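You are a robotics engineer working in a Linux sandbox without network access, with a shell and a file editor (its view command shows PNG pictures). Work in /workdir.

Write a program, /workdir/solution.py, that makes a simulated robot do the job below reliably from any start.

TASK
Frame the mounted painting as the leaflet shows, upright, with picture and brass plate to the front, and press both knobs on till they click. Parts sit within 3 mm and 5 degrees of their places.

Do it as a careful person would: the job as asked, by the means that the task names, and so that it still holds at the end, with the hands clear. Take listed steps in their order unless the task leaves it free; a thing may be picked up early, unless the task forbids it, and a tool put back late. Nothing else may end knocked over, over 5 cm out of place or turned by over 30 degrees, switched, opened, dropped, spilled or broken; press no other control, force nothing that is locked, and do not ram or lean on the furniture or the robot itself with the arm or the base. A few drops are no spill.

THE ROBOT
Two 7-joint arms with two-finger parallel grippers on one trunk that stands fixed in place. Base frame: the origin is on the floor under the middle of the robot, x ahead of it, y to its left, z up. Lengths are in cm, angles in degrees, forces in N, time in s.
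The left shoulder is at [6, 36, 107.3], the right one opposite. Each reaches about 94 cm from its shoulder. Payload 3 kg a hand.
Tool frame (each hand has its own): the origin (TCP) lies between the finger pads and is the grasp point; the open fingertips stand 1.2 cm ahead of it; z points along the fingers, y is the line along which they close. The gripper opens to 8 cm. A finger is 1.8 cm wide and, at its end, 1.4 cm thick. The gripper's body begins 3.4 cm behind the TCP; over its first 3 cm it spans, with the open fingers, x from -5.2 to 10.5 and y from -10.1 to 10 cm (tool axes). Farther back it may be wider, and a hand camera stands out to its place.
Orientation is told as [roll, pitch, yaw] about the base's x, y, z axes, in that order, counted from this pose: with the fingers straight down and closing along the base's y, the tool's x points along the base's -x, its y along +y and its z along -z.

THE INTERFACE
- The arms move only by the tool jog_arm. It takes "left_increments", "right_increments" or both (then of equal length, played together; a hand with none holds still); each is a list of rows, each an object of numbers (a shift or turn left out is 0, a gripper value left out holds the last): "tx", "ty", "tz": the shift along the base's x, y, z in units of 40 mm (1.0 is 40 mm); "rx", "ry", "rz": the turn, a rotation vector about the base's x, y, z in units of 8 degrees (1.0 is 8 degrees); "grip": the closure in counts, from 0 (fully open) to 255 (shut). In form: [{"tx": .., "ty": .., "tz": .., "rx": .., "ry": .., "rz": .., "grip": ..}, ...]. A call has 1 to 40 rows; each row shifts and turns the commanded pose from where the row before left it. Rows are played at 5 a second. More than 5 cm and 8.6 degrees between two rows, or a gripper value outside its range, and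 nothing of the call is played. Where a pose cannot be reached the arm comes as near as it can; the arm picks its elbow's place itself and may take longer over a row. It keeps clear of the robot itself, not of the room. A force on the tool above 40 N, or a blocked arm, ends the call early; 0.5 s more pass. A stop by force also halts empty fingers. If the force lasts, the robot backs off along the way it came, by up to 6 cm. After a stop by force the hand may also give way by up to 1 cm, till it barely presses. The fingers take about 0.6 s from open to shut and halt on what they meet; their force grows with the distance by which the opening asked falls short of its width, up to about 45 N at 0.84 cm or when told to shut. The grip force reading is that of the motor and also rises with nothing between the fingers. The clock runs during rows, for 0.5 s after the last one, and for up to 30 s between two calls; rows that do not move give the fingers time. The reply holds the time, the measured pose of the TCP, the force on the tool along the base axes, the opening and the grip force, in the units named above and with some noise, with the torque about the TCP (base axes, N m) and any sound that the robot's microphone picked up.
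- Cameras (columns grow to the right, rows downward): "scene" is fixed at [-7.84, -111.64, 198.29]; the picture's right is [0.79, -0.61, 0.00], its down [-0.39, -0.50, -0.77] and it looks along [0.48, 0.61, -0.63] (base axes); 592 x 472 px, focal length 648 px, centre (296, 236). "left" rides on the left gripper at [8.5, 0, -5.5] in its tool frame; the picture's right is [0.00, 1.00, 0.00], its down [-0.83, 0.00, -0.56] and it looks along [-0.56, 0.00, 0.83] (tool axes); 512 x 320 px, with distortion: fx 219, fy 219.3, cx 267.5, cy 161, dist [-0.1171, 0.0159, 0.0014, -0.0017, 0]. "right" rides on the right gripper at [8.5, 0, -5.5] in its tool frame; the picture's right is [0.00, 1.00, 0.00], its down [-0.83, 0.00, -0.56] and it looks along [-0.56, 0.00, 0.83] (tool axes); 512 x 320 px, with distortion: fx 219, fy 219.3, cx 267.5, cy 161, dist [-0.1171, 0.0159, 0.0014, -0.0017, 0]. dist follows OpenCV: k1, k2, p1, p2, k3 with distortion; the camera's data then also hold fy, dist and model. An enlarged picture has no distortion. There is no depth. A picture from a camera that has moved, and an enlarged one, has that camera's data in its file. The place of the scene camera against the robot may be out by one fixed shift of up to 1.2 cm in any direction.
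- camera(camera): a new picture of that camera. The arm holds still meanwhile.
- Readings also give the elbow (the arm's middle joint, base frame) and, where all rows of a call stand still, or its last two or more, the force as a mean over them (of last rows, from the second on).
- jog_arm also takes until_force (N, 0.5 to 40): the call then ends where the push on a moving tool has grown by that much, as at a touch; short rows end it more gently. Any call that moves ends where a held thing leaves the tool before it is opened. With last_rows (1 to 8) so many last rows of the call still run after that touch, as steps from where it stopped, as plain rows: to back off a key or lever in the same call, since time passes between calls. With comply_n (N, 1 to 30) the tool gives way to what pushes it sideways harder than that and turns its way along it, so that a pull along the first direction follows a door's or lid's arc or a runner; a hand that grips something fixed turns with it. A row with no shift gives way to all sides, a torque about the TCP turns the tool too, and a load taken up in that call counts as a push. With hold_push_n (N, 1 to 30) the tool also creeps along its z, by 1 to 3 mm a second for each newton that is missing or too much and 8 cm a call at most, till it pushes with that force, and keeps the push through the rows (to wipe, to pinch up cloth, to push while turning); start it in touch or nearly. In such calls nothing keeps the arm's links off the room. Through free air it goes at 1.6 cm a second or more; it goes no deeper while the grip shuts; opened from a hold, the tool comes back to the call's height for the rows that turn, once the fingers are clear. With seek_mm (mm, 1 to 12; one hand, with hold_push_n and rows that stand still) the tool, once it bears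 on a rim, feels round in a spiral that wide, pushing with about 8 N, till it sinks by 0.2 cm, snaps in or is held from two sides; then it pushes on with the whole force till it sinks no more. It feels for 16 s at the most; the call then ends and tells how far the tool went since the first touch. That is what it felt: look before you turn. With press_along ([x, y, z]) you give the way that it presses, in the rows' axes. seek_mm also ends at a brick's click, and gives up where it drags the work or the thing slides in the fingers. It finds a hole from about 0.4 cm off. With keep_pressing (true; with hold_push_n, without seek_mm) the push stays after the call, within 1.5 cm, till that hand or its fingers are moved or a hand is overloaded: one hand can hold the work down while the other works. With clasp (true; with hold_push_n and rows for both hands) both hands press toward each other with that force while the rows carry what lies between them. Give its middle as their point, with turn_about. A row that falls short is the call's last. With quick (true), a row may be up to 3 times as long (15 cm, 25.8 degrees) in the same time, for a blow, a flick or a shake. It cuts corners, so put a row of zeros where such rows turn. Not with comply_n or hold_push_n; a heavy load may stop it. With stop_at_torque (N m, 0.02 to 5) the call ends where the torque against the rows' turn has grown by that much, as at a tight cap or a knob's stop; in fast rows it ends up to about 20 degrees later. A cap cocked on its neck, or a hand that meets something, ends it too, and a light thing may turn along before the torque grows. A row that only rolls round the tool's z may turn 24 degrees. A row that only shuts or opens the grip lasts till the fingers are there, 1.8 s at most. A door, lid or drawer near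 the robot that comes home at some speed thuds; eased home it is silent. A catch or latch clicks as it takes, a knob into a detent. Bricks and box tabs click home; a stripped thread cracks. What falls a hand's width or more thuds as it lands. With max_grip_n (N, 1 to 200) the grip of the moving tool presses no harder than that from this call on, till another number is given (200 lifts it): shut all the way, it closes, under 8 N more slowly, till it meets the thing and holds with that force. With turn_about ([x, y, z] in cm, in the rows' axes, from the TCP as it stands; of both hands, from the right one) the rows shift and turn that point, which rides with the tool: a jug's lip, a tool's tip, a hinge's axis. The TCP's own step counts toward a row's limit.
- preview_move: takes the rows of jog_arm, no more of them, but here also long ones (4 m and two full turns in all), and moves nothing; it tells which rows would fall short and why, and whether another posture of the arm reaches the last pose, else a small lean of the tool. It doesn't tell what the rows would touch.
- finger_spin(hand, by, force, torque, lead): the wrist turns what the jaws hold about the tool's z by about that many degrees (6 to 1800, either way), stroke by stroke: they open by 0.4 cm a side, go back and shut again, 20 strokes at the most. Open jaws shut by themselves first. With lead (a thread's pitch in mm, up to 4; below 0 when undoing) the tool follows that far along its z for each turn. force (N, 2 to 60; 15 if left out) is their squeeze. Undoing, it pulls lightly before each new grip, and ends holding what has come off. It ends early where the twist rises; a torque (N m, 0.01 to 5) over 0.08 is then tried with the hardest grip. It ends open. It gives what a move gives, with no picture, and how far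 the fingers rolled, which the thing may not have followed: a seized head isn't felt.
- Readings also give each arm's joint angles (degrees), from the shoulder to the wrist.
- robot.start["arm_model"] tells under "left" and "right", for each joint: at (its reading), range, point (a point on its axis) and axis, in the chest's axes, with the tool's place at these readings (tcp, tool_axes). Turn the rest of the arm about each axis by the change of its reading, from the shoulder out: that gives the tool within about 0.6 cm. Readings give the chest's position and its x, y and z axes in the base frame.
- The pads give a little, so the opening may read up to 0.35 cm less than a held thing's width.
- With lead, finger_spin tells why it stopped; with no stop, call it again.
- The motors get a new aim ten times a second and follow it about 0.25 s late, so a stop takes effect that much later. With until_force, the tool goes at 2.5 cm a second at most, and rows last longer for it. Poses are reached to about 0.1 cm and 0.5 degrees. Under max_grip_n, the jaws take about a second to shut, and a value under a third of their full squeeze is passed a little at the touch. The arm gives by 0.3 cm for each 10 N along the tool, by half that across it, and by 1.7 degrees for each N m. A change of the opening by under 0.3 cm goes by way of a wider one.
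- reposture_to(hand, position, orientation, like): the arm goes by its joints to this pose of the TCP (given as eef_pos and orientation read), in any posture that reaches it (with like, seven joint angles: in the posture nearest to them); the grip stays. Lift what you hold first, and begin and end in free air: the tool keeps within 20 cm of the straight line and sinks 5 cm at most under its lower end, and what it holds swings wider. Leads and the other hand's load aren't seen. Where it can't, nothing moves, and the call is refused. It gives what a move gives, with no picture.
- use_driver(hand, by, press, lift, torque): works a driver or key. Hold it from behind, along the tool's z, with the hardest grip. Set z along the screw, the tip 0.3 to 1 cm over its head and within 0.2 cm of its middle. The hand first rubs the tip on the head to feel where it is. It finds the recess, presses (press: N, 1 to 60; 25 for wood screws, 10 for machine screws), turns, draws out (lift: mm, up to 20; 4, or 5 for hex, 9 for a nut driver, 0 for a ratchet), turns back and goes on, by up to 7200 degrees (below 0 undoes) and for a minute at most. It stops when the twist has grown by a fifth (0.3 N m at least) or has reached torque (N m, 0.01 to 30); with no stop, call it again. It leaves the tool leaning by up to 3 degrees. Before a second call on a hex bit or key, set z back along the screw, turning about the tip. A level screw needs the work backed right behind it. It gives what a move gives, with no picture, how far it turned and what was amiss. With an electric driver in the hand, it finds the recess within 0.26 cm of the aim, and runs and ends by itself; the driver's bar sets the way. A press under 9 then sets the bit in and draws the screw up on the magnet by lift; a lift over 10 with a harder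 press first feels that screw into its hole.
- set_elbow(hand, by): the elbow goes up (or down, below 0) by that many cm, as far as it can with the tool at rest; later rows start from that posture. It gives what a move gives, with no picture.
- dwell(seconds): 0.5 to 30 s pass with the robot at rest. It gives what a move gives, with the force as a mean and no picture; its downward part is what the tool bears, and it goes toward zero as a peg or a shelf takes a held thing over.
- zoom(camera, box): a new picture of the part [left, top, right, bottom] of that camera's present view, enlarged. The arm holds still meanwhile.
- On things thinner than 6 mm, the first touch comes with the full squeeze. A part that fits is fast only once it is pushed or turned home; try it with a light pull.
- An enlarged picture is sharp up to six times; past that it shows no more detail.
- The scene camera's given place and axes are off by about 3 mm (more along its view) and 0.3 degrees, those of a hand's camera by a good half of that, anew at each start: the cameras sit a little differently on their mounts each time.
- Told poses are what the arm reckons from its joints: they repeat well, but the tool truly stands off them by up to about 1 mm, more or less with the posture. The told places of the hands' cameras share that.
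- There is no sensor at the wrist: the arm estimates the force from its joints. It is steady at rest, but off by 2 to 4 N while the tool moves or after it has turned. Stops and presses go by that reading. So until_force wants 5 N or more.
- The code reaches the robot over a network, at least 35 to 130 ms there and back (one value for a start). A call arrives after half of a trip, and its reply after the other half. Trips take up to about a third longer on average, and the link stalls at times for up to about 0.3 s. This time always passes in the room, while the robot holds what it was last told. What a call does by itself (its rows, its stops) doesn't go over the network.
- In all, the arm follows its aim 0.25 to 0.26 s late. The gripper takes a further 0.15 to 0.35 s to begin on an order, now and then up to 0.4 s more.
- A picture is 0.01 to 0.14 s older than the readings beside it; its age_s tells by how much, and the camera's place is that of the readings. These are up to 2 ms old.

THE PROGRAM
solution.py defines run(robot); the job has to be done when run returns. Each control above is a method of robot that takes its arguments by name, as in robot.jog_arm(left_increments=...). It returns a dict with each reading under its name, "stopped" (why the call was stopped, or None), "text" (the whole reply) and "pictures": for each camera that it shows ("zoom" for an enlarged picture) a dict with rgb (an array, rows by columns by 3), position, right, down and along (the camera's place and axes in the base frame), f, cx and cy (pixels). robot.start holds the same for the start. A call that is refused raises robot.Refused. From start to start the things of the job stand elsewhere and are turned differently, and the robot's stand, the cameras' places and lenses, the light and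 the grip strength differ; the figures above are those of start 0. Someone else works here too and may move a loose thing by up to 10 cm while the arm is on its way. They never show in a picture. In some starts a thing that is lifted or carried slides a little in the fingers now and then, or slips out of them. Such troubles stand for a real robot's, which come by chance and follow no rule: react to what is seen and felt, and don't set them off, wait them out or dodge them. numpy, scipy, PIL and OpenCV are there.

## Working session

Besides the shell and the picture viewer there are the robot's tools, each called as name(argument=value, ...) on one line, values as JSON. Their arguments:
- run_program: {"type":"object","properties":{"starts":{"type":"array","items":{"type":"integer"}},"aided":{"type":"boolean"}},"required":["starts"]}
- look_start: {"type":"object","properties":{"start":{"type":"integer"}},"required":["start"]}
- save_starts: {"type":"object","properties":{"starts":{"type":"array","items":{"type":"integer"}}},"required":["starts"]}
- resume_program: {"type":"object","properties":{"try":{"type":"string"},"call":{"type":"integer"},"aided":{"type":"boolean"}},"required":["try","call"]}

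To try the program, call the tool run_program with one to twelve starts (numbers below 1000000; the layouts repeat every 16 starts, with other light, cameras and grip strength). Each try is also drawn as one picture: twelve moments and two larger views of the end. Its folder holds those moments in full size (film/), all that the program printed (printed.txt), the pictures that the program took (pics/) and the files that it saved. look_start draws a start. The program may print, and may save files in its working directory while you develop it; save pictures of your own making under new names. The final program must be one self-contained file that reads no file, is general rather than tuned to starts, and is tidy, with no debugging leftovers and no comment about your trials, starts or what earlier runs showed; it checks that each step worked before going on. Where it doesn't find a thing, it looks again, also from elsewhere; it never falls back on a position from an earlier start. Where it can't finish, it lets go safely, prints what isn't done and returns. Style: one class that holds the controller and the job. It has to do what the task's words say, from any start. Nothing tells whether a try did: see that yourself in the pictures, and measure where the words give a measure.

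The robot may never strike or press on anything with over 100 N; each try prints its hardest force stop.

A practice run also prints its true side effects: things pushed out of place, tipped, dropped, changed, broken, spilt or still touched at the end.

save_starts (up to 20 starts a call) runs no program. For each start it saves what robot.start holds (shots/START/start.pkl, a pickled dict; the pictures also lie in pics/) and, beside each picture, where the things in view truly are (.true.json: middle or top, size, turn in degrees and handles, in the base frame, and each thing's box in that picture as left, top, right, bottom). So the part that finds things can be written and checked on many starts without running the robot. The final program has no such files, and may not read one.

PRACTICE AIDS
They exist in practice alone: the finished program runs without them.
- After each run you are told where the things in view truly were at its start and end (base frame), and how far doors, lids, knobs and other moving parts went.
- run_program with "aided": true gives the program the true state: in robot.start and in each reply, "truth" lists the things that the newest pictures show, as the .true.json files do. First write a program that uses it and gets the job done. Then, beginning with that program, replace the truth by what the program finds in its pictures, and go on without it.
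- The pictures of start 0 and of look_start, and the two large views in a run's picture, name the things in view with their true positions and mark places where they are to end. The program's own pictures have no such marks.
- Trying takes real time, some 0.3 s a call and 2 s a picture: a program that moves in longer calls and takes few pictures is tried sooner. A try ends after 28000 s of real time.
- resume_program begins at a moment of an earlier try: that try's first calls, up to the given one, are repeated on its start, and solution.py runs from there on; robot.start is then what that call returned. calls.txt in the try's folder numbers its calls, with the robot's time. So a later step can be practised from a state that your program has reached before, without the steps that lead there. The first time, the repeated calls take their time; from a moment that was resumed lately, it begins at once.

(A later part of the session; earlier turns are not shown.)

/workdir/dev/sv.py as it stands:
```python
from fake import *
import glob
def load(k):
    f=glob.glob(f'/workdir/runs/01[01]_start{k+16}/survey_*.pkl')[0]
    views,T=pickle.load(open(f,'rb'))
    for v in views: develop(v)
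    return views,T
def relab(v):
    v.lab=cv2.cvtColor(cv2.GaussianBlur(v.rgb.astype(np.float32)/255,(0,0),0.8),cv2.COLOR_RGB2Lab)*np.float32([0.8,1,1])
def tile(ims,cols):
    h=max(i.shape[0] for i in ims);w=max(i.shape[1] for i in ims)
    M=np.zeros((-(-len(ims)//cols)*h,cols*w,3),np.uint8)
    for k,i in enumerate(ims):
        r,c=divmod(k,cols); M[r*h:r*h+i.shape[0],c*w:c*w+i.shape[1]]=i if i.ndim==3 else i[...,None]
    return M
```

```bash
cd /workdir/dev && cat dbg.py; cat lg; cat mf.py; ls ../runs | tail -5
```

```text
import pickle, time, traceback, warnings
warnings.filterwarnings('ignore')
np.set_printoptions(precision=2, suppress=True, linewidth=200)
TN={'frame plinth':'plinth','grooved post':'post','clear pane':'pane','window mount':'mount','mounted painting':'painting','backing board':'board','top rail':'rail','brass knob':'knob','slotted block':'block','framing leaflet':'leaflet'}
LOG=[]
class Dbg(Framer):
    n=0; nm=0; truth=None; quiet=False
    def log(s,*a):
        LOG.append(f"[{s.n} {s.reading['time']:.0f}s] "+' '.join(map(str,a))+'\n'); open('log.txt','a').write(LOG[-1])
    def send(s,control,**a):
        try: r=Framer.send(s,control,**a)
        except s.robot.Refused as e:
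            s.log('REFUSED',control,e); raise
        s.n+=1
        ex=[l for l in r['text'].split('\n') if not l.startswith(('left_','right_','time','chest','left joints','right joints','stops so far'))]
        if control in('jog_arm','reposture_to','dwell'):
            h=a.get('hand') or ('left' if 'left_increments' in a else 'right')
            if ex or 'until_force' in a or 'hold_push_n' in a: s.log('   ',control[:3],h,{k:v for k,v in a.items() if k in('until_force','hold_push_n')},r[h+'_eef_pos'],'F',r[h+'_force'],'w',r[h+'_grip_width'],[e[:110] for e in ex])
            if 'passed its limit' in r['text'] or 'thud' in r['text']: s.log('NOTE',ex)
            if control=='reposture_to' and np.abs(s.angles(h)-a['like']).max()>12: s.log('POSTURE off',s.angles(h),np.array(a['like']))
        if control=='zoom' and 'truth' in r:
            s.truth=s.truth or {}
            for t in r['truth']: s.truth[(TN.get(t['name']),)+tuple(t['centre'])]=(s.n,t)
            s.last_truth=r['truth']
        return r
    def measure(s,views,bodies,camera_slack=(0,0,0),**o):
        if s.quiet: return Framer.measure(s,views,bodies,camera_slack,**o)
        pre=pickle.dumps(([SimpleNamespace(**{k:v for k,v in vars(w).items() if k not in('lab','tint')}) for w in views],bodies,s.but([p for b in bodies for p in b[0]]),camera_slack,o))
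        old=[b[0][0].pose for b in bodies]
        res=Framer.measure(s,views,bodies,camera_slack,**o); s.nm+=1
        name=f'm{s.n:04d}_{s.nm:03d}_{bodies[0][0][0].kind}'
        open(name+'.pkl','wb').write(pre)
        allp=s.parts; ims=[]
        for w in views:
            im=w.rgb[:,:,::-1].copy()
            for k,b in enumerate(bodies):
                P,_,_=edge_points(w,b[0],s.but(b[0]),12.)
                for u in project(w,P): cv2.circle(im,(int(u[0]*8),int(u[1]*8)),6,[(255,0,255),(255,255,0),(0,255,255),(255,0,0)][k%4],-1,cv2.LINE_AA,3)
            ims.append(im)
        cv2.imwrite(name+'.jpg',np.hstack(ims) if len(ims)<4 else np.vstack([np.hstack((ims+[ims[0]*0]*2)[i:i+3]) for i in range(0,len(ims),3)]),[1,92])
        s.log('  fit',name,[(b[0][0].kind,round(float(m[0]),2),m[1],np.r_[difference(o_,b[0][0].pose)]) for b,m,o_ in zip(bodies[:3],res[0],old)],{k:np.r_[v[:3],np.degrees(v[3:6]),v[6]*100] for k,v in res[1].items()} if camera_slack[0]>0.1 else '')
        return res
    def take_hold(s,hand,part):
        Framer.take_hold(s,hand,part); g=inverse(part.in_hand)
        s.log('hold',hand,part.kind,'at',g[:3,3],'z',g[:3,2],'w',s.opening(hand),'tool',s.tool(hand)[:3,3],'q',s.angles(hand).round())
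    def settle(s,hand,goal,tip,**k):
        n=s.n; Framer.settle(s,hand,goal,tip,**k)
        s.log('  settled',s.n-n,'miss',apply(s.tool(hand),tip)-apply(goal,tip),difference(goal,s.tool(hand))[1])
    def try_entry(s,part,seat,aside):
        r=Framer.try_entry(s,part,seat,aside); P=inverse(s.plinth.pose@shift(seat[:3,3]))@part.pose
        s.log('TAP',part.kind,part.holder,aside,'in' if r else 'OUT','depth',round(s.depth(part,seat),2),'foot',apply(P,[0,0,-TENON*(part.kind=='post')])[:2],difference(s.plinth.pose@seat,part.pose)[1]); return r
    def agreement(s,g,v):
        r=s.hush(Framer.agreement,g,v); s.log('  agree',round(r,2)); return r
    def examine(s,k):
        a=k.pose; s.hush(Framer.examine,k); s.log('examined',k.kind,middle_of(k),'turned',round(distance(a,k.pose)[1]),'up',round(k.pose[2,2],1),getattr(s,'qs',[])[-6:]); s.qs=[]
    def match(s,*a):
        q=Framer.match(s,*a); s.qs=getattr(s,'qs',[])[-8:]+[round(float(q),2)]; return q
    def wedged(s,v):
        r=Framer.wedged(s,v)
        if r: s.log('NOTE wedged')
        return r
    def save(s,tag):
        pickle.dump({k:v for k,v in vars(s).items() if k not in('robot','reading')},open(f'state_{tag}.pkl','wb')); s.log('STATE',tag,'cpu',round(time.process_time()))
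    def install(s,part):
        s.save(f'{s.n}'); s.log('=== install',part.kind); Framer.install(s,part)
    def park(s,part,*k):
        s.log('=== park',part.kind,middle_of(part)); Framer.park(s,part,*k); s.log('parked',middle_of(part))
    def ribbing(s,*a):
        r=Framer.ribbing(s,*a); s.log('  ribbing',r); return r
    def slide_aside(s,p,k):
        s.log('=== slide',p.kind,middle_of(p)); Framer.slide_aside(s,p,k); s.log('slid',middle_of(p),yaw_of(p.pose))
    def grip(s,p,plan):
        if plan: s.log('  grip',p.kind,plan.hand,plan.approach[1:],plan.approach[0][:3,3],round(plan.cost,1))
        return Framer.grip(s,p,plan)
    def report(s,e):
        s.log('TROUBLE',e,[x.name for x in traceback.extract_tb(e.__traceback__) if x.name not in('run','work')]); s.trouble=getattr(s,'trouble',0)+1
        s.save(f'{s.n}')
        if s.trouble>=MAXT : raise SystemError('stop')
    def read_table(s,views):
        pickle.dump(([SimpleNamespace(**{k:v for k,v in vars(w).items() if k not in('lab','tint')}) for w in views],s.parts,s.table_tint),open(f'survey_{s.n}.pkl','wb'))
        s.quiet=True; Framer.read_table(s,views); s.quiet=False
        s.log('SURVEY',len(s.parts),[(p.kind,middle_of(p).round(1).tolist()) for p in s.loose()])
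    def hush(s,f,*a,**k):
        q,s.quiet=s.quiet,True
        try: return f(s,*a,**k)
        finally: s.quiet=q
    def draw(s,views,part,tag):
        s.nm+=1; name=f'm{s.n:04d}_{s.nm:03d}_{part.kind}_{tag}'; ims=[]
        for w in views:
            im=w.rgb[:,:,::-1].copy()
            for u in project(w,edge_points(w,[part],s.but([part]),12.)[0]): cv2.circle(im,(int(u[0]*8),int(u[1]*8)),6,(255,0,255),-1,cv2.LINE_AA,3)
            ims.append(im)
        cv2.imwrite(name+'.jpg',np.hstack(ims),[1,92]); return name
    def dump(s,views,part,*rest):
        return pickle.dumps(([SimpleNamespace(**{k:v for k,v in vars(w).items() if k not in('lab','tint')}) for w in views],part,s.but([part]),rest))
    def refind(s,part,views,*a):
        pre=s.dump(views,part,*a); old=part.pose
        try: s.hush(Framer.refind,part,views,*a)
        finally:
            name=s.draw(views,part,'refind'); open(name+'.pkl','wb').write(pre); new=part.pose
            q=s.hush(Framer.match,part,views,0,0); move_group(s.group_of(part),new@inverse(part.pose))
            s.log('  ',name,round(q,2),np.r_[difference(old,new)],'up',round(new[2,2],1))
    def best_fit(s,part,views,motions,frame,slack,*a):
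        pre=s.dump(views,part,frame,slack); old=part.pose
        q=s.hush(Framer.best_fit,part,views,motions,frame,slack,*a)
        name=s.draw(views,part,'best'); open(name+'.pkl','wb').write(pre)
        d=difference(inverse(frame)@old,inverse(frame)@part.pose)
        s.log('  ',name,round(q,2),np.r_[d],'NOTE slid' if part.holder and distance(old,part.pose)[0]>0.7 else '')
        return q
    def still_there(s,part,hand):
        group,before=s.group_of(part),part.pose; views=[s.photo(hand, corners_of(boxes_of(group)), 1.5)]
        share,count=s.hush(Framer.measure,views,[s.body(part)])[0][0]; d=difference(before,part.pose)
        s.log('  ',s.draw(views,part,'still'),round(share,2),count,np.r_[d]); move_group(group, before @ inverse(part.pose))
        return share > 0.45 or count < 15
    def press(s,p):
        s.log('NOTE press',p.kind); Framer.press(s,p)
    def check_seat(s,part,hand):
        r=Framer.check_seat(s,part,hand); s.log('seat',part.kind,np.array(r)); return r
MAXT=6
def run(robot):
    d=Dbg(robot)
    try: d.run()
    except SystemError: pass
    except Exception: d.log(traceback.format_exc())
    open('log.txt','w').write(''.join(LOG)); print(''.join(l[:160]+'\n'*(len(l)>160) for l in LOG if 'TROUBLE' in l or 'Traceback' in l or 'NOTE' in l),'undone',d.undone())
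#!/bin/bash
# lg run start from to [width]
sed 's/array//g; s/  */ /g; s/the force on the tool changed by as much as was asked.*/TOUCH/; s/until_force/uf/' /workdir/runs/$1_start$2/log.txt | awk -v a=$3 -v b=$4 '{n=substr($1,2)+0; if(n>=a&&n<=b) print}' | grep -v -E "STATE" | cut -c1-${5:-170}
from sv import *
import __main__
def state(run,k,tag):
    f=Framer(FakeRobot(k%16)); f.__dict__.update(pickle.load(open(f'/workdir/runs/{run}_start{k}/state_{tag}.pkl','rb'))); return f
def meas(run,k,n):
    views,bodies,others,cs,o=pickle.load(open(glob.glob(f'/workdir/runs/{run}_start{k}/m{n:04d}_*.pkl')[-1],'rb'))
    for v in views: develop(v)
    return views,bodies,others,cs,o
if __name__=='__main__':
    f=state('012',8,124); views,bodies,others,cs,o=meas('012',8,127)
    f.parts=others+bodies[0][0]; v=views[0]
    m=f.mask(v); print(f.table_tint, np.median(v.tint[m>0.5],0))
    cv2.imwrite('/tmp/a.png',np.hstack([v.rgb[...,::-1],np.uint8(np.dstack([m]*3)*255)]))
def part_pkl(run,k,n):
    views,part,others,rest=pickle.load(open(sorted(glob.glob(f'/workdir/runs/{run}_start{k}/m{n:04d}_*_[rb]e*.pkl'))[-1],'rb'))
    for v in views: develop(v)
    tag=max(int(x.split('_')[-1][:-4]) for x in glob.glob(f'/workdir/runs/{run}_start{k}/state_*.pkl'))
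    f=state(run,k,tag); f.parts=others+[part]
    return f,views,part,rest
017_start41
017_start42
017_start43
017_start44
017_start45
```

run_program(starts=[46,47,48,49,50,51,54,59])

```text
start 46: the program ran to its end; ended at 868 s after 580 calls; force stops 0; side effects: none; picture: runs/018_start46/film.png
truly, at the start (base frame, cm): frame plinth middle [83.1, -14.8, 76.2], turned -107.0 degrees; grooved post middle [74.9, -0.7, 76.6], turned -90.0 degrees; grooved post middle [71.5, -32.1, 76.6], turned -104.0 degrees; clear pane middle [70.2, -43.4, 84.5], turned -60.0 degrees; window mount middle [70.4, 11.2, 84.5], turned -68.0 degrees; mounted painting middle [94.5, -41.1, 84.5], turned -85.0 degrees; backing board middle [83.4, 6.7, 84.5], turned -66.0 degrees; top rail middle [60.6, -17.0, 75.7], turned -84.0 degrees; brass knob middle [66.3, -10.8, 76.1], turned -87.0 degrees; brass knob middle [69.8, -23.6, 76.1], turned -58.0 degrees; slotted block middle [70.2, 11.1, 76.3], turned -68.0 degrees; slotted block middle [70.4, -43.3, 76.3], turned -60.0 degrees; slotted block middle [83.3, 6.7, 76.3], turned -66.0 degrees
truly, at the end (base frame, cm): frame plinth middle [64.5, -6.0, 76.2], turned -93.0 degrees; grooved post middle [64.8, 0.9, 86.6], turned -93.0 degrees; grooved post middle [64.1, -13.0, 86.6], turned 87.0 degrees; clear pane middle [63.5, -5.9, 86.3], turned -93.0 degrees; window mount middle [64.2, -6.0, 86.3], turned -93.0 degrees; mounted painting middle [64.8, -6.0, 86.3], turned -93.0 degrees; backing board middle [65.4, -6.1, 86.3], turned -93.0 degrees; top rail middle [64.4, -6.0, 96.0], turned -93.0 degrees; brass knob middle [64.8, 0.9, 97.8], turned -149.0 degrees; brass knob middle [64.1, -13.0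, 97.8], turned -60.0 degrees
 undone []

start 47: the program ran to its end; ended at 867 s after 561 calls; force stops 0; side effects: none; picture: runs/018_start47/film.png
truly, at the start (base frame, cm): frame plinth middle [77.2, -16.1, 76.2], turned -86.0 degrees; grooved post middle [74.2, 3.5, 76.6], turned -87.0 degrees; grooved post middle [68.7, -31.6, 76.6], turned -89.0 degrees; clear pane middle [72.9, -51.6, 84.5], turned -101.0 degrees; window mount middle [73.7, 16.2, 84.5], turned -55.0 degrees; mounted painting middle [83.5, -44.6, 84.5], turned -115.0 degrees; backing board middle [92.3, 8.6, 84.5], turned -80.0 degrees; top rail middle [61.0, -16.4, 75.7], turned -97.0 degrees; brass knob middle [69.1, -9.5, 76.1], turned -71.0 degrees; brass knob middle [68.3, -17.9, 76.1], turned -85.0 degrees; slotted block middle [73.5, 16.1, 76.3], turned -55.0 degrees; slotted block middle [73.0, -51.6, 76.3], turned -101.0 degrees; slotted block middle [83.3, -44.6, 76.3], turned -115.0 degrees
truly, at the end (base frame, cm): frame plinth middle [65.0, -6.7, 76.2], turned -90.0 degrees; grooved post middle [64.9, 0.3, 86.6], turned -89.0 degrees; grooved post middle [65.1, -13.6, 86.6], turned 90.0 degrees; clear pane middle [64.0, -6.7, 86.3], turned -89.0 degrees; window mount middle [64.6, -6.6, 86.3], turned -89.0 degrees; mounted painting middle [65.3, -6.6, 86.3], turned -89.0 degrees; backing board middle [66.0, -6.6, 86.3], turned -90.0 degrees; top rail middle [65.0, -6.7, 96.0], turned -90.0 degrees; brass knob middle [65.1, -13.6, 97.8], turned -78.0 degrees; brass knob middle [64.9, 0.3, 97.8], turned -55.0 degrees
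 undone []

start 48: the program ran to its end; ended at 1457 s after 1090 calls; force stops 0; side effects: fr post1 on the floor; fr mount is still touched; picture: runs/018_start48/film.png
truly, at the start (base frame, cm): frame plinth middle [83.1, -18.1, 76.2], turned -72.0 degrees; grooved post middle [82.2, -0.5, 76.6], turned -97.0 degrees; grooved post middle [75.9, -32.7, 76.6], turned -90.0 degrees; clear pane middle [68.7, -47.7, 84.5], turned -103.0 degrees; window mount middle [74.9, 18.5, 84.5], turned -85.0 degrees; mounted painting middle [84.6, -40.3, 84.5], turned -90.0 degrees; backing board middle [89.9, 10.3, 84.5], turned -100.0 degrees; top rail middle [61.5, -14.6, 75.7], turned -101.0 degrees; brass knob middle [68.2, -11.0, 76.1], turned -82.0 degrees; brass knob middle [72.3, -21.7, 76.1], turned -74.0 degrees; slotted block middle [74.7, 18.5, 76.3], turned -85.0 degrees; slotted block middle [68.9, -47.7, 76.3], turned -103.0 degrees
truly, at the end (base frame, cm): frame plinth middle [64.7, -6.4, 76.2], turned -87.0 degrees; grooved post middle [64.3, 0.6, 86.6], turned -87.0 degrees; grooved post middle [41.0, -11.4, 1.1], turned -101.0 degrees; clear pane middle [68.7, -47.7, 84.5], turned -103.0 degrees; window mount middle [64.7, -5.9, 106.0], turned -87.0 degrees; mounted painting middle [65.5, -6.4, 86.3], turned -82.0 degrees; backing board middle [65.9, -6.3, 86.3], turned -84.0 degrees; top rail middle [61.6, 17.8, 75.7], turned -101.0 degrees; brass knob middle [62.0, -26.2, 76.1], turned -81.0 degrees; brass knob middle [63.9, -60.1, 76.1], turned -74.0 degrees
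[466 720s] NOTE wedged
[467 726s] TROUBLE the mount jams in its grooves ['install', 'install', 'push_home']
[572 846s]    m0572_102_mount_best 0.76 [-0.06 -0.35 -2.46  1.15 -0.4   0.  ] NOTE slid
[589 862s] TROUBLE the mount can't be brought over its place ['install', 'install', 'start_in', 'close_in']
[607 891s]    m0607_111_mount_best 1.0 [ 0.03 -0.04  2.58  0.14  0.48  0.  ] NOTE slid
[693 1000s]    m0693_125_mount_best 0.79 [ 0.19 -0.33 -1.92  1.13  0.52  0.02] NOTE slid
[699 1006s] TROUBLE the mount can't be brought over its place ['install', 'install', 'start_in', 'close_in']
[717 1036s]    m0717_129_mount_best 1.0 [ 0.28  0.14  2.69 -0.37  0.55  0.  ] NOTE slid
[769 1101s]    m0769_137_mount_best 0.69 [ 0.55  0.29  0.5  -0.88  1.71  0.02] NOTE slid
[815 1150s] NOTE ['heard: thud']
[861 1198s] TROUBLE the mount won't go in ['install', 'install', 'start_in']
[881 1228s]    m0881_159_mount_best 0.82 [ 0.22 -0.14  2.53  0.35  0.98 -0.  ] NOTE slid
[891 1239s]    m0891_163_mount_best 0.72 [ 0.24 -0.45 -1.93  1.37  0.63  0.  ] NOTE slid
[947 1300s] NOTE wedged
[973 1328s] NOTE wedged
[975 1331s] TROUBLE the mount won't go in ['install', 'install', 'start_in']
[1078 1446s]    m1078_204_mount_best 0.82 [ 0.36 -0.43 -2.17  1.55  1.48  0.04] NOTE slid
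[1089 1457s] TROUBLE the mount can't be brought over its place ['install', 'install', 'start_in', 'close_in']
 undone ['mount', 'pane', 'rail', 'knob', 'knob']

start 49: the program ran to its end; ended at 1103 s after 666 calls; force stops 0; side effects: fr knob1 is still touched; picture: runs/018_start49/film.png
truly, at the start (base frame, cm): frame plinth middle [77.9, -19.0, 76.2], turned -92.0 degrees; grooved post middle [70.6, 2.7, 76.6], turned -117.0 degrees; grooved post middle [71.7, -36.6, 76.6], turned -98.0 degrees; clear pane middle [76.4, -55.0, 84.5], turned -93.0 degrees; window mount middle [72.0, 16.9, 84.5], turned -65.0 degrees; mounted painting middle [91.5, -26.3, 84.5], turned -99.0 degrees; backing board middle [86.8, 10.1, 84.5], turned -97.0 degrees; top rail middle [62.9, -14.8, 75.7], turned -94.0 degrees; brass knob middle [68.3, -11.7, 76.1], turned -103.0 degrees; brass knob middle [69.9, -17.0, 76.1], turned -98.0 degrees; slotted block middle [71.8, 16.8, 76.3], turned -65.0 degrees; slotted block middle [86.6, 10.1, 76.3], turned -97.0 degrees
truly, at the end (base frame, cm): frame plinth middle [64.3, -6.0, 76.2], turned -91.0 degrees; grooved post middle [64.4, 0.9, 86.6], turned -91.0 degrees; grooved post middle [64.3, -13.0, 86.6], turned 89.0 degrees; clear pane middle [63.3, -6.1, 86.3], turned -90.0 degrees; window mount middle [64.0, -6.1, 86.3], turned -90.0 degrees; mounted painting middle [64.6, -6.1, 86.3], turned -90.0 degrees; backing board middle [65.3, -6.1, 86.3], turned -90.0 degrees; top rail middle [64.3, -6.1, 96.0], turned -90.0 degrees; brass knob middle [59.9, -72.2, 76.1], turned -178.0 degrees; brass knob middle [64.3, -13.1, 101.6], turned -67.0 degrees; slotted block middle [90.6, -26.1, 76.3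], turned -98.0 degrees; slotted block middle [71.8, 16.7, 76.3], turned -65.0 degrees; slotted block middle [86.1, 10.2, 76.3], turned -97.0 degrees
[144 268s] TROUBLE the knob slipped out of the right hand ['place_plinth', 'park', 'park', 'travel', 'check_loads']
[582 957s] TROUBLE the left arm was stopped on its way ['install', 'install', 'present', 'look_at', 'travel']
[602 992s] TROUBLE the left arm was stopped on its way ['install', 'install', 'present', 'look_at', 'travel']
[621 1028s] TROUBLE the left arm was stopped on its way ['install', 'install', 'present', 'look_at', 'travel']
[641 1065s] TROUBLE the left arm was stopped on its way ['install', 'install', 'present', 'look_at', 'travel']
[661 1103s] TROUBLE the left arm was stopped on its way ['install', 'install', 'present', 'look_at', 'travel']
 undone ['knob', 'knob']

start 50: the program ran to its end; ended at 1433 s after 1077 calls; force stops 0; side effects: fr glazing is still touched; picture: runs/018_start50/film.png
truly, at the start (base frame, cm): frame plinth middle [80.0, -16.7, 76.2], turned -103.0 degrees; grooved post middle [76.3, -1.7, 76.6], turned -88.0 degrees; grooved post middle [77.9, -33.1, 76.6], turned -97.0 degrees; clear pane middle [67.9, -46.3, 84.5], turned -112.0 degrees; window mount middle [67.1, 13.9, 84.5], turned -93.0 degrees; mounted painting middle [84.1, -45.2, 84.5], turned -67.0 degrees; backing board middle [87.5, 6.7, 84.5], turned -96.0 degrees; top rail middle [60.4, -17.6, 75.7], turned -104.0 degrees; brass knob middle [70.6, -6.9, 76.1], turned -87.0 degrees; brass knob middle [67.7, -12.8, 76.1], turned -61.0 degrees; slotted block middle [68.1, -46.3, 76.3], turned -112.0 degrees; slotted block middle [66.9, 13.9, 76.3], turned -93.0 degrees; slotted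 block middle [84.0, -45.3, 76.3], turned -67.0 degrees
truly, at the end (base frame, cm): frame plinth middle [64.6, -6.4, 76.2], turned -89.0 degrees; grooved post middle [64.8, -13.3, 86.6], turned 91.0 degrees; grooved post middle [64.4, 0.6, 86.6], turned -89.0 degrees; clear pane middle [63.5, -6.7, 107.2], turned -88.0 degrees; window mount middle [63.7, -6.5, 86.3], turned -89.0 degrees; mounted painting middle [64.9, -6.4, 86.3], turned -88.0 degrees; backing board middle [65.5, -6.4, 86.3], turned -89.0 degrees; top rail middle [60.0, -31.9, 75.7], turned -83.0 degrees; brass knob middle [62.1, -59.8, 76.1], turned -87.0 degrees; brass knob middle [80.1, -59.9, 76.1], turned -61.0 degrees; slotted block middle [66.9, 13.9, 76.3], turned -92.0 degrees
[408 637s]    m0408_074_mount_best 0.83 [-0.04  0.38 -2.09 -1.31 -0.2  -0.  ] NOTE slid
[419 650s]    m0419_078_mount_best 0.88 [-0.28 -0.3   1.66  0.79 -0.89  0.  ] NOTE slid
[537 801s] TROUBLE the pane won't go in ['install', 'install', 'start_in']
[557 830s]    m0557_110_pane_best 0.83 [ 0.21 -0.18  1.29  0.2   0.85  0.  ] NOTE slid
[573 846s]    m0573_114_pane_best 0.99 [-0.05 -0.09 -1.19 -0.15  0.1  -0.01] NOTE slid
[591 865s]    m0591_119_pane_best 1.08 [-0.03 -0.08 -0.72 -0.15  0.29 -0.  ] NOTE slid
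[657 941s] TROUBLE the pane won't go in ['install', 'install', 'start_in']
[778 1086s] TROUBLE the pane won't go in ['install', 'install', 'start_in']
[796 1112s]    m0796_155_pane_best 0.8 [ 0.45 -0.16  2.24  0.22  0.8   0.  ] NOTE slid
[811 1127s]    m0811_159_pane_best 0.98 [-0.17 -0.08 -1.76 -0.16  0.08 -0.  ] NOTE slid
[829 1146s]    m0829_164_pane_best 1.05 [-0.07 -0.07 -0.76 -0.15  0.02 -0.  ] NOTE slid
[908 1239s] TROUBLE the pane won't go in ['install', 'install', 'start_in']
[939 1279s]    m0939_183_pane_best 0.95 [ 0.16 -0.14  0.69  0.05  0.28  0.  ] NOTE slid
[957 1295s]    m0957_191_pane_best 0.96 [-0.1  -0.14 -0.92  0.16 -0.08 -0.  ] NOTE slid
[958 1298s] TROUBLE the pane jams in its grooves ['install', 'install', 'push_home']
[976 1322s]    m0976_193_pane_best 0.8 [ 0.18 -0.11  1.4  -0.11 -0.3  -0.  ] NOTE slid
[991 1337s]    m0991_199_pane_best 0.97 [-0.25 -0.07 -2.14 -0.09  0.18 -0.  ] NOTE slid
[1007 1354s]    m1007_206_pane_best 0.88 [-0.15 -0.16 -1.45  0.24  0.28 -0.  ] NOTE slid
[1012 1358s]    m1012_209_pane_best 0.96 [ 0.08 -0.06  0.7  -0.21 -0.15 -0.  ] NOTE slid
[1077 1433s] TROUBLE the pane won't go in ['install', 'install', 'start_in']
 undone ['pane', 'rail', 'knob', 'knob']

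start 51: the program ran to its end; ended at 503 s after 274 calls; force stops 0; side effects: none; picture: runs/018_start51/film.png
truly, at the start (base frame, cm): frame plinth middle [81.8, -17.7, 76.2], turned -105.0 degrees; grooved post middle [70.9, 2.6, 76.6], turned -87.0 degrees; grooved post middle [76.2, -32.9, 76.6], turned -91.0 degrees; clear pane middle [65.6, -41.2, 84.5], turned -128.0 degrees; window mount middle [75.7, 13.2, 84.5], turned -84.0 degrees; mounted painting middle [84.7, -45.2, 84.5], turned -120.0 degrees; backing board middle [88.5, 6.1, 84.5], turned -76.0 degrees; top rail middle [63.8, -17.1, 75.7], turned -94.0 degrees; brass knob middle [70.5, -14.0, 76.1], turned -78.0 degrees; brass knob middle [72.0, -24.3, 76.1], turned -93.0 degrees; slotted block middle [65.7, -41.2, 76.3], turned -128.0 degrees; slotted block middle [75.6, 13.2, 76.3], turned -84.0 degrees; slotted block middle [84.6, -45.1, 76.3], turned -120.0 degrees
truly, at the end (base frame, cm): frame plinth middle [81.8, -17.7, 76.2], turned -105.0 degrees; grooved post middle [70.2, 25.9, 76.6], turned -87.0 degrees; grooved post middle [76.2, -32.9, 76.6], turned -91.0 degrees; clear pane middle [65.6, -41.2, 84.5], turned -128.0 degrees; window mount middle [75.7, 13.2, 84.5], turned -84.0 degrees; mounted painting middle [84.7, -45.2, 84.5], turned -120.0 degrees; backing board middle [88.5, 6.1, 84.5], turned -76.0 degrees; top rail middle [60.0, -28.0, 75.7], turned -94.0 degrees; brass knob middle [78.0, -58.0, 76.1], turned -78.0 degrees; brass knob middle [72.5, -25.8, 76.0], turned -143.0 degrees
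[132 242s] TROUBLE the knob slipped out of the right hand ['place_plinth', 'park', 'park', 'pick', 'glide', 'check_loads']
[182 338s] TROUBLE no hand can get at the knob ['place_plinth', 'park', 'park', 'pick', 'grip', 'grip']
[209 381s] TROUBLE no hand can get at the knob ['place_plinth', 'park', 'park', 'pick', 'grip', 'grip']
[231 423s] TROUBLE no hand can get at the knob ['place_plinth', 'park', 'park', 'pick', 'grip', 'grip']
[252 461s] TROUBLE no hand can get at the knob ['place_plinth', 'park', 'park', 'pick', 'grip', 'grip']
[274 503s] TROUBLE no hand can get at the knob ['place_plinth', 'park', 'park', 'pick', 'grip', 'grip']
 undone ['post', 'post', 'board', 'painting', 'mount', 'pane', 'rail', 'knob', 'knob']

start 54: the program ran to its end; ended at 840 s after 561 calls; force stops 0; side effects: none; picture: runs/018_start54/film.png
truly, at the start (base frame, cm): frame plinth middle [80.7, -16.3, 76.2], turned -78.0 degrees; grooved post middle [75.9, -0.7, 76.6], turned -90.0 degrees; grooved post middle [73.9, -36.0, 76.6], turned -91.0 degrees; clear pane middle [78.0, -54.2, 84.5], turned -77.0 degrees; window mount middle [65.7, 9.5, 84.5], turned -118.0 degrees; mounted painting middle [95.5, -34.2, 84.5], turned -121.0 degrees; backing board middle [84.7, 6.9, 84.5], turned -104.0 degrees; top rail middle [62.0, -13.3, 75.7], turned -70.0 degrees; brass knob middle [71.2, -7.5, 76.1], turned -76.0 degrees; brass knob middle [70.7, -18.7, 76.1], turned -87.0 degrees; slotted block middle [65.5, 9.6, 76.3], turned -118.0 degrees; slotted block middle [84.6, 6.9, 76.3], turned -104.0 degrees; slotted block middle [78.2, -54.2, 76.3], turned -77.0 degrees; slotted block middle [95.4, -34.2, 76.3], turned -121.0 degrees
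truly, at the end (base frame, cm): frame plinth middle [65.3, -9.6, 76.2], turned -92.0 degrees; grooved post middle [65.0, -16.5, 86.6], turned 87.0 degrees; grooved post middle [65.6, -2.7, 86.6], turned -92.0 degrees; clear pane middle [64.3, -9.5, 86.3], turned -92.0 degrees; window mount middle [64.9, -9.6, 86.3], turned -92.0 degrees; mounted painting middle [65.7, -9.6, 86.3], turned -92.0 degrees; backing board middle [66.3, -9.6, 86.3], turned -92.0 degrees; top rail middle [65.3, -9.5, 96.0], turned -92.0 degrees; brass knob middle [65.6, -2.7, 97.8], turned -48.0 degrees; brass knob middle [65.0, -16.5, 97.8], turned -102.0 degrees
 undone []

start 59: the program ran to its end; ended at 1456 s after 1021 calls; force stops 0; side effects: fr rail is still touched; picture: runs/018_start59/film.png
truly, at the start (base frame, cm): frame plinth middle [78.0, -14.3, 76.2], turned -94.0 degrees; grooved post middle [75.9, -0.7, 76.6], turned -90.0 degrees; grooved post middle [69.2, -33.6, 76.6], turned -89.0 degrees; clear pane middle [68.8, -49.5, 84.5], turned -111.0 degrees; window mount middle [74.1, 17.2, 84.5], turned -104.0 degrees; mounted painting middle [88.2, -43.5, 84.5], turned -80.0 degrees; backing board middle [87.6, 6.6, 84.5], turned -74.0 degrees; top rail middle [62.8, -15.3, 75.7], turned -98.0 degrees; brass knob middle [69.7, -8.6, 76.1], turned -77.0 degrees; brass knob middle [68.7, -17.1, 76.1], turned -101.0 degrees; slotted block middle [69.0, -49.5, 76.3], turned -111.0 degrees; slotted block middle [74.0, 17.2, 76.3], turned -104.0 degrees; slotted block middle [88.0, -43.5, 76.3], turned -80.0 degrees; slotted block middle [87.5, 6.6, 76.3], turned -74.0 degrees
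truly, at the end (base frame, cm): frame plinth middle [64.5, -4.9, 76.2], turned -91.0 degrees; grooved post middle [64.6, 2.1, 86.6], turned -92.0 degrees; grooved post middle [64.3, -11.8, 86.6], turned 89.0 degrees; clear pane middle [63.5, -4.8, 86.3], turned -92.0 degrees; window mount middle [64.2, -4.9, 86.3], turned -91.0 degrees; mounted painting middle [64.8, -4.9, 86.3], turned -91.0 degrees; backing board middle [65.4, -4.9, 86.3], turned -91.0 degrees; top rail middle [64.1, -4.8, 101.0], turned -92.0 degrees; brass knob middle [63.9, -40.0, 76.1], turned -122.0 degrees; brass knob middle [63.8, -62.1, 76.1], turned -102.0 degrees; slotted block middle [74.0, 17.2, 76.3], turned -103.0 degrees; slotted block middle [87.0, 6.5, 76.3], turned -74.0 degrees
[236 415s] TROUBLE the post is not where it was ['install', 'install', 'present', 'fetch', 'pick', 'grip', 'grip', 'refind', 'hush', 'refind']
[417 702s]    m0417_070_mount_best 0.64 [-1.2   0.15  2.   -0.38 -0.22 -0.01] NOTE slid
[453 735s] TROUBLE the mount jams in its grooves ['install', 'install', 'push_home']
[471 762s]    m0471_089_mount_best 0.78 [ 1.68  0.08 -2.32 -0.71 -0.06 -0.01] NOTE slid
[487 781s]    m0487_093_mount_best 0.7 [-0.06  0.17 -2.11 -0.51 -0.55 -0.01] NOTE slid
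[497 790s]    m0497_098_mount_best 0.79 [-1.84  0.12  0.   -0.39  0.29 -0.01] NOTE slid
[505 806s] NOTE wedged
[506 811s] TROUBLE the mount jams in its grooves ['install', 'install', 'push_home']
[524 840s]    m0524_104_mount_best 1.0 [ 1.4  -0.18  2.11  0.36 -1.87 -0.01] NOTE slid
[530 851s]    m0530_105_mount_best 1.08 [-0.95 -0.04 -0.06 -0.04 -2.58 -0.  ] NOTE slid
[542 870s]    m0542_106_mount_best 1.05 [-0.37  0.27  0.6  -0.95 -2.5   0.01] NOTE slid
[566 908s]    m0566_108_mount_best 0.74 [ 0.31  0.13  0.8  -0.1   2.78 -0.  ] NOTE slid
[779 1175s] TROUBLE the rail won't go in ['install', 'install', 'start_in']
[906 1322s] TROUBLE the rail won't go in ['install', 'install', 'start_in']
[1021 1456s] TROUBLE the rail won't go in ['install', 'install', 'start_in']
 undone ['rail', 'knob', 'knob']
```

```bash
cd /workdir/dev && ./lg 018 48 300 470 200
```

```text
[301 490s] settled 8 miss [ 0.09 0.01 -0.35] [ 0.09 0.03 -0.36]
[302 493s] jog left {'uf': 6} [65.28, -13.62, 95.42] F [1.6, 0.3, -1.4] w 3.18 []
[302 493s] TAP post left [-0.09 -0.02] in depth 0.68 foot [-0.01 -0.01] [ 0.09 0.03 -0.36]
[303 496s] jog left {'uf': 22} [65.23, -13.68, 94.37] F [-3.1, 2.0, 17.0] w 3.18 []
[307 500s] fit m0307_042_plinth [('plinth', 1.0, 114, ([-0.01, 0.01, 0.01, 0.02, -0.03, -0.04]))] 
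[307 500s] m0307_043_post_best 0.96 [-0.03 -0.02 -0.19 0.14 -0.3 0.02] 
[307 500s] seat post [ 0.96 -0.19]
[307 500s] === install board
[307 500s] === slide mount [75.03 18.47 84.5 ]
[307 500s] grip mount left (0, 0) [ 0. 0. 15.9] 0.1
[315 512s] m0315_044_mount_refind 0.97 [-0.19 0.07 -0. 0.03 -0.26 0.29] up 1.0
[317 516s] jog left {'uf': 9} [74.91, 18.59, 91.48] F [-1.4, 0.7, 0.8] w 3.18 []
[318 516s] m0318_045_mount_still 0.97 106 [-0.05 0.09 0. -0. 0.07 0.07]
[319 518s] hold left mount at [ 0. 0.06 15.86] z [-0. 0.01 -1. ] w 0.12 tool [74.92 18.6 91.46] q [ 12. 38. 3. 86. -3. 57. -70.]
[322 523s] slid [71.04 18.74 84.61] -5.403491005891833
[322 523s] grip board left (0, 30) [ 0. 0. 15.9] 4.2
[326 527s] m0326_046_board_refind 0.93 [-0.15 0.07 -0. -0.07 -0.38 0.48] up 1.0
[328 531s] jog left {'uf': 9} [89.95, 10.35, 91.3] F [0.1, -0.6, -0.2] w 4.32 []
[329 531s] m0329_047_board_still 0.88 89 [-0.02 0.02 0. -0.01 -0.06 -0.11]
[330 534s] jog left {'uf': 9} [85.16, 11.25, 91.64] F [0.3, -0.1, 1.4] w 4.35 []
[331 536s] hold left board at [ 0. 0.02 15.88] z [-0. -0.01 -1. ] w 0.21 tool [85.19 11.24 91.68] q [ 15. 55. 4. 61. -6. 48. -80.]
[338 546s] m0338_048_board_best 0.67 [ 0.04 -0.38 0.05 1.3 0.53 0.01] 
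[338 546s] fit m0338_049_board [('board', 0.69, 184, ([ 0.01, -0.05, 0.02, -0.18, 0.09, -0.01])), ('plinth', 0.95, 262, ([-0.04, 0.03, 0.04, -0.09, -0.1 , 0.41]))] 
[340 550s] jog left {'uf': 8} [65.69, -6.25, 111.99] F [0.2, -1.2, 0.2] w 0.21 []
[342 550s] m0342_050_board_best 0.83 [-0.24 -0.4 -0.3 1.19 -0.46 0.01] 
[342 550s] fit m0342_051_board [('board', 0.75, 176, ([-0. , 0.18, -0.07, 0.5 , 0.12, 0.01])), ('plinth', 0.91, 357, ([-0.01, -0.01, 0.01, 0.05, -0.03, -0.12]))] 
[345 554s] settled 3 miss [ 0.03 0.02 -0.05] [ 0.32 -0.14 -0.12]
[346 556s] jog left {'uf': 6} [65.58, -5.65, 111.59] F [0.8, -0.8, 1.1] w 0.21 ['stopped in row 8 (left hand): TOUCH
[346 556s] TAP board left [0. 0.] OUT depth -0.88 foot [-0.02 -0.26] [-3.17 -0.35 -0.13]
[349 560s] jog left {'uf': 8} [65.71, -6.22, 111.89] F [0.9, 0.0, -0.7] w 0.21 []
[351 560s] m0351_052_board_best 0.73 [ 0. -0.07 0.14 0.04 0.08 -0. ] 
[351 560s] fit m0351_053_board [('board', 0.81, 163, ([ 0.05, -0.01, -0.08, -0.08, -0.15, 0. ])), ('plinth', 0.91, 359, ([ 0.03, 0. , 0.01, 0. , -0.01, -0.01]))] 
[353 563s] settled 2 miss [-0.01 0.02 -0.16] [-0.2 -0.05 0.01]
[354 566s] jog left {'uf': 6} [65.59, -5.43, 111.14] F [-1.3, -0.4, 0.4] w 0.21 []
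[355 569s] jog left {'uf': 8} [65.78, -6.12, 110.41] F [-0.7, -0.1, -0.6] w 0.21 []
[357 569s] m0357_054_board_best 0.86 [ 0.05 0.03 0.02 -0.44 0.28 -0.01] 
[357 569s] fit m0357_055_board [('board', 0.92, 179, ([ 0.02, -0.09, -0. , -0.24, -0.12, 0.01])), ('plinth', 0.91, 352, ([ 0.02, -0. , 0.01, 0. , -0.03, 0.09]))] 
[357 569s] fit m0357_056_post [('post', 0.78, 113, ([-0. , 0.01, -0. , -0.05, 0.02, 0.3 ])), ('post', 1.0, 78, ([ 0.03, -0.01, 0. , 0.19, -0.07, -1.34]))] 
[357 569s] TAP board left [-0.03 0.03] in depth 0.95 foot [0.14 0.08] [ 0.05 -0.44 -0.08]
[358 576s] jog left {'uf': 9} [65.76, -6.2, 96.7] F [-0.2, 0.4, -1.5] w 0.21 []
[359 576s] fit m0359_057_post [('post', 0.82, 49, ([-0.08, 0.11, -0. , 0.07, -0.03, 5.55])), ('post', 1.0, 47, ([ 0.02, 0.1 , 0. , 0.16, 0.18, -0.36]))] 
[363 578s] fit m0363_058_plinth [('plinth', 0.83, 366, ([-0.02, 0.02, -0.04, 0.17, -0.2 , -0.08]))] 
[363 578s] m0363_059_board_best 1.07 [-0. -0. 0.07 0.04 0.02 -0.01] 
[363 578s] seat board [1.07 0.07]
[363 578s] === install painting
[363 578s] grip painting right (0, 6) [ 0. 0. 15.9] 1.5
[371 592s] m0371_060_painting_refind 0.97 [-0.04 0.03 0. 0.02 0.7 -0.26] up 1.0
[373 597s] jog right {'uf': 9} [84.92, -40.16, 91.37] F [-0.1, 2.1, -0.9] w 3.18 []
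[374 597s] m0374_061_painting_still 0.96 107 [ 0.05 -0.02 -0. -0. -0.06 -0.09]
[375 598s] jog right {'uf': 9} [84.01, -40.14, 91.69] F [-1.3, -0.5, 0.5] w 3.18 []
[376 600s] hold right painting at [-0. 0.01 16. ] z [-0. 0. -1.] w 0.15 tool [ 83.94 -40.13 91.76] q [ -2. 52. -1. 62. 1. 64. -93.]
[386 614s] m0386_062_painting_best 1.08 [ 0.09 -0.09 0.32 -0.03 0.21 0.01] 
[386 614s] fit m0386_063_painting [('painting', 1.0, 162, ([ 0.01, -0.06, 0.27, 0.1 , 0.03, -0.01])), ('plinth', 0.94, 239, ([-0.02, 0.09, -0.15, -0.23, 0.25, -0.17]))] 
[388 618s] jog right {'uf': 8} [64.8, -6.23, 112.03] F [0.2, -0.9, 1.1] w 0.15 []
[390 618s] m0390_064_painting_best 1.08 [-0.11 -0.08 0.26 -0.02 -0.04 0.01] 
[390 618s] fit m0390_065_painting [('painting', 0.99, 167, ([-0. , -0.02, -0.13, 0.14, 0.04, -0.02])), ('plinth', 0.91, 265, ([-0.04, 0.01, -0.08, -0.01, 0.06, -0.01]))] 
[392 622s] settled 2 miss [ 0.03 -0.01 -0.09] [-0.26 -0.18 -0.17]
[393 624s] jog right {'uf': 6} [64.92, -6.94, 111.48] F [-0.5, -1.4, 0.6] w 0.15 []
[394 627s] jog right {'uf': 8} [64.94, -6.46, 110.72] F [1.1, 0.8, -1.2] w 0.15 []
[396 627s] m0396_066_painting_best 1.05 [ 0.01 -0.1 -0.07 0.08 0.18 0.01] 
[396 627s] fit m0396_067_painting [('painting', 0.99, 162, ([-0.01, -0.08, 0.16, 0.06, 0.06, -0.02])), ('plinth', 0.91, 226, ([-0.01, -0.04, -0.03, 0.01, 0.04, -0.07]))] 
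[396 627s] fit m0396_068_post [('post', 1.0, 69, ([ 0.01, 0. , -0. , -0.01, -0.03, 0.03])), ('post', 0.89, 57, ([ 0.01, 0. , -0. , 0.35, 0.18, -1.82]))] 
[396 627s] TAP painting right [0. 0.] in depth 0.58 foot [ 0.03 -0.14] [ 0.22 -0.07 -0.1 ]
[397 634s] jog right {'uf': 9} [64.93, -6.23, 96.53] F [0.6, 0.2, -0.3] w 0.15 []
[398 634s] fit m0398_069_post [('post', 0.97, 48, ([-0.05, 0.02, -0. , -0.07, -0.64, -0.74])), ('post', 1.0, 46, ([-0.01, -0.02, 0. , -0.54, -0.1 , -2.07]))] 
[402 637s] fit m0402_070_plinth [('plinth', 0.91, 346, ([-0.04, 0. , 0.02, -0.07, -0.02, -0.14]))] 
[402 637s] m0402_071_painting_best 1.08 [-0.08 -0.01 0.19 0.03 0.22 0.04] 
[402 637s] seat painting [1.08 0.19]
[402 637s] === install mount
[402 637s] grip mount left (0, 0) [ 0. 0. 15.9] 1.0
[409 648s] m0409_072_mount_refind 0.87 [ 0.15 0.03 -0. -0.15 -1.67 -0.11] up 1.0
[411 652s] jog left {'uf': 9} [70.89, 18.91, 91.59] F [-0.6, 1.4, 0.8] w 3.18 []
[412 652s] m0412_073_mount_still 0.96 106 [-0.07 0.02 -0. 0.03 0.37 0.66]
[413 654s] hold left mount at [ 0. 0.05 15.88] z [-0. 0. -1.] w 0.12 tool [70.89 18.91 91.59] q [ 8. 31. 8. 99. -5. 50. -78.]
[422 667s] m0422_074_mount_best 0.87 [-0.14 -0.4 -0.18 1.3 0.27 0.02] 
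[422 667s] fit m0422_075_mount [('mount', 0.83, 142, ([ 0.05, -0.06, -0.08, -0.09, -0.14, -0.01])), ('plinth', 0.96, 303, ([ 0.1 , -0.12, 0.07, 0.11, -0.11, 0.49]))] 
[424 670s] jog left {'uf': 8} [64.38, -6.29, 111.73] F [0.4, -0.3, -1.3] w 0.12 []
[426 670s] m0426_076_mount_best 0.88 [ 0.23 -0.39 -0.13 1.2 0.61 0. ] 
[426 670s] fit m0426_077_mount [('mount', 0.78, 150, ([ 0.04, -0.27, -0.08, -0.74, -0.12, -0.03])), ('plinth', 0.95, 309, ([ 0.01, -0.02, 0.08, -0.04, -0.03, 0.05]))] 
[435 680s] settled 9 miss [-0.05 -0.04 -0.3 ] [-0.21 -0.09 0.41]
[436 682s] jog left {'uf': 6} [64.31, -5.5, 111.56] F [-0.4, 0.2, 0.4] w 0.12 ['stopped in row 7 (left hand): TOUCH
[436 682s] TAP mount left [0. 0.] OUT depth -0.96 foot [ 0.02 -0.22] [-3.6 -0.31 0.41]
[439 686s] jog left {'uf': 8} [64.35, -6.34, 111.74] F [-0.2, 0.0, -0.7] w 0.12 []
[441 686s] m0441_078_mount_best 0.9 [ 0.05 -0.39 -0.08 1.17 -0.09 0.01] 
[441 686s] fit m0441_079_mount [('mount', 0.76, 150, ([ 0.01, -0.06, -0.04, -0.03, -0.01, -0.01])), ('plinth', 0.94, 309, ([-0.01, -0.01, 0.05, -0. , -0.01, -0.03]))] 
[446 692s] settled 5 miss [-0.01 -0.01 -0.21] [ 0.38 0. -0.06]
[447 694s] jog left {'uf': 6} [64.23, -5.67, 111.48] F [1.9, 0.0, 0.2] w 0.12 ['stopped in row 9 (left hand): TOUCH
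[447 694s] TAP mount left [-0.03 0.03] OUT depth -0.78 foot [-0.08 -0.17] [-2.92 -0.2 -0.07]
[450 698s] jog left {'uf': 8} [64.42, -6.29, 111.8] F [0.3, -0.3, 0.2] w 0.12 []
[452 698s] m0452_080_mount_best 0.91 [ 0.01 -0.45 -0.04 1.2 -0.05 0.01] 
[452 698s] fit m0452_081_mount [('mount', 0.95, 139, ([ 0.28, 0.15, -0.26, 0.75, -1.07, 0.02])), ('plinth', 0.89, 329, ([-0.01, 0.01, 0.04, 0. , 0.01, -0.03]))] 
[460 707s] settled 8 miss [ 0.08 -0.01 -0.39] [ 0.32 -0.19 0.01]
[461 709s] jog left {'uf': 6} [64.35, -5.64, 111.23] F [-0.2, 1.0, -0.5] w 0.12 []
[462 712s] jog left {'uf': 8} [64.4, -6.16, 110.36] F [0.1, -0.6, -0.5] w 0.12 []
[464 712s] m0464_082_mount_best 0.85 [-0.07 -0.39 -0.32 1.1 -0.47 0.02] 
[464 712s] fit m0464_083_mount [('mount', 0.82, 142, ([ 0.05, -0.09, -0.03, -0.08, -0.38, 0.01])), ('plinth', 0.95, 312, ([ 0.02, -0. , 0.01, -0.03, -0.04, 0.02]))] 
[464 712s] fit m0464_084_post [('post', 0.95, 88, ([ 0.01, 0.01, -0. , 0.37, 0.06, 1.62])), ('post', 0.96, 66, ([ 0.03, 0.03, -0. , 0.16, -0.1 , 0.94]))] 
[464 712s] TAP mount left [ 0.01 -0.06] in depth 0.6 foot [-0.32 -0.12] [-0.8 1.01 0.05]
[465 720s] jog left {'uf': 9} [64.43, -6.23, 96.83] F [-0.3, -1.5, -1.9] w 0.12 []
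[466 720s] fit m0466_085_post [('post', 1.0, 31, ([ 0. , 0.02, -0. , -1.58, -0.09, 2.35])), ('post', 1.0, 59, ([0.02, 0.1 , 0. , 0.01, 0.48, 0.66]))] 
[466 720s] NOTE wedged
[467 726s] TROUBLE the mount jams in its grooves ['install', 'install', 'push_home']
```

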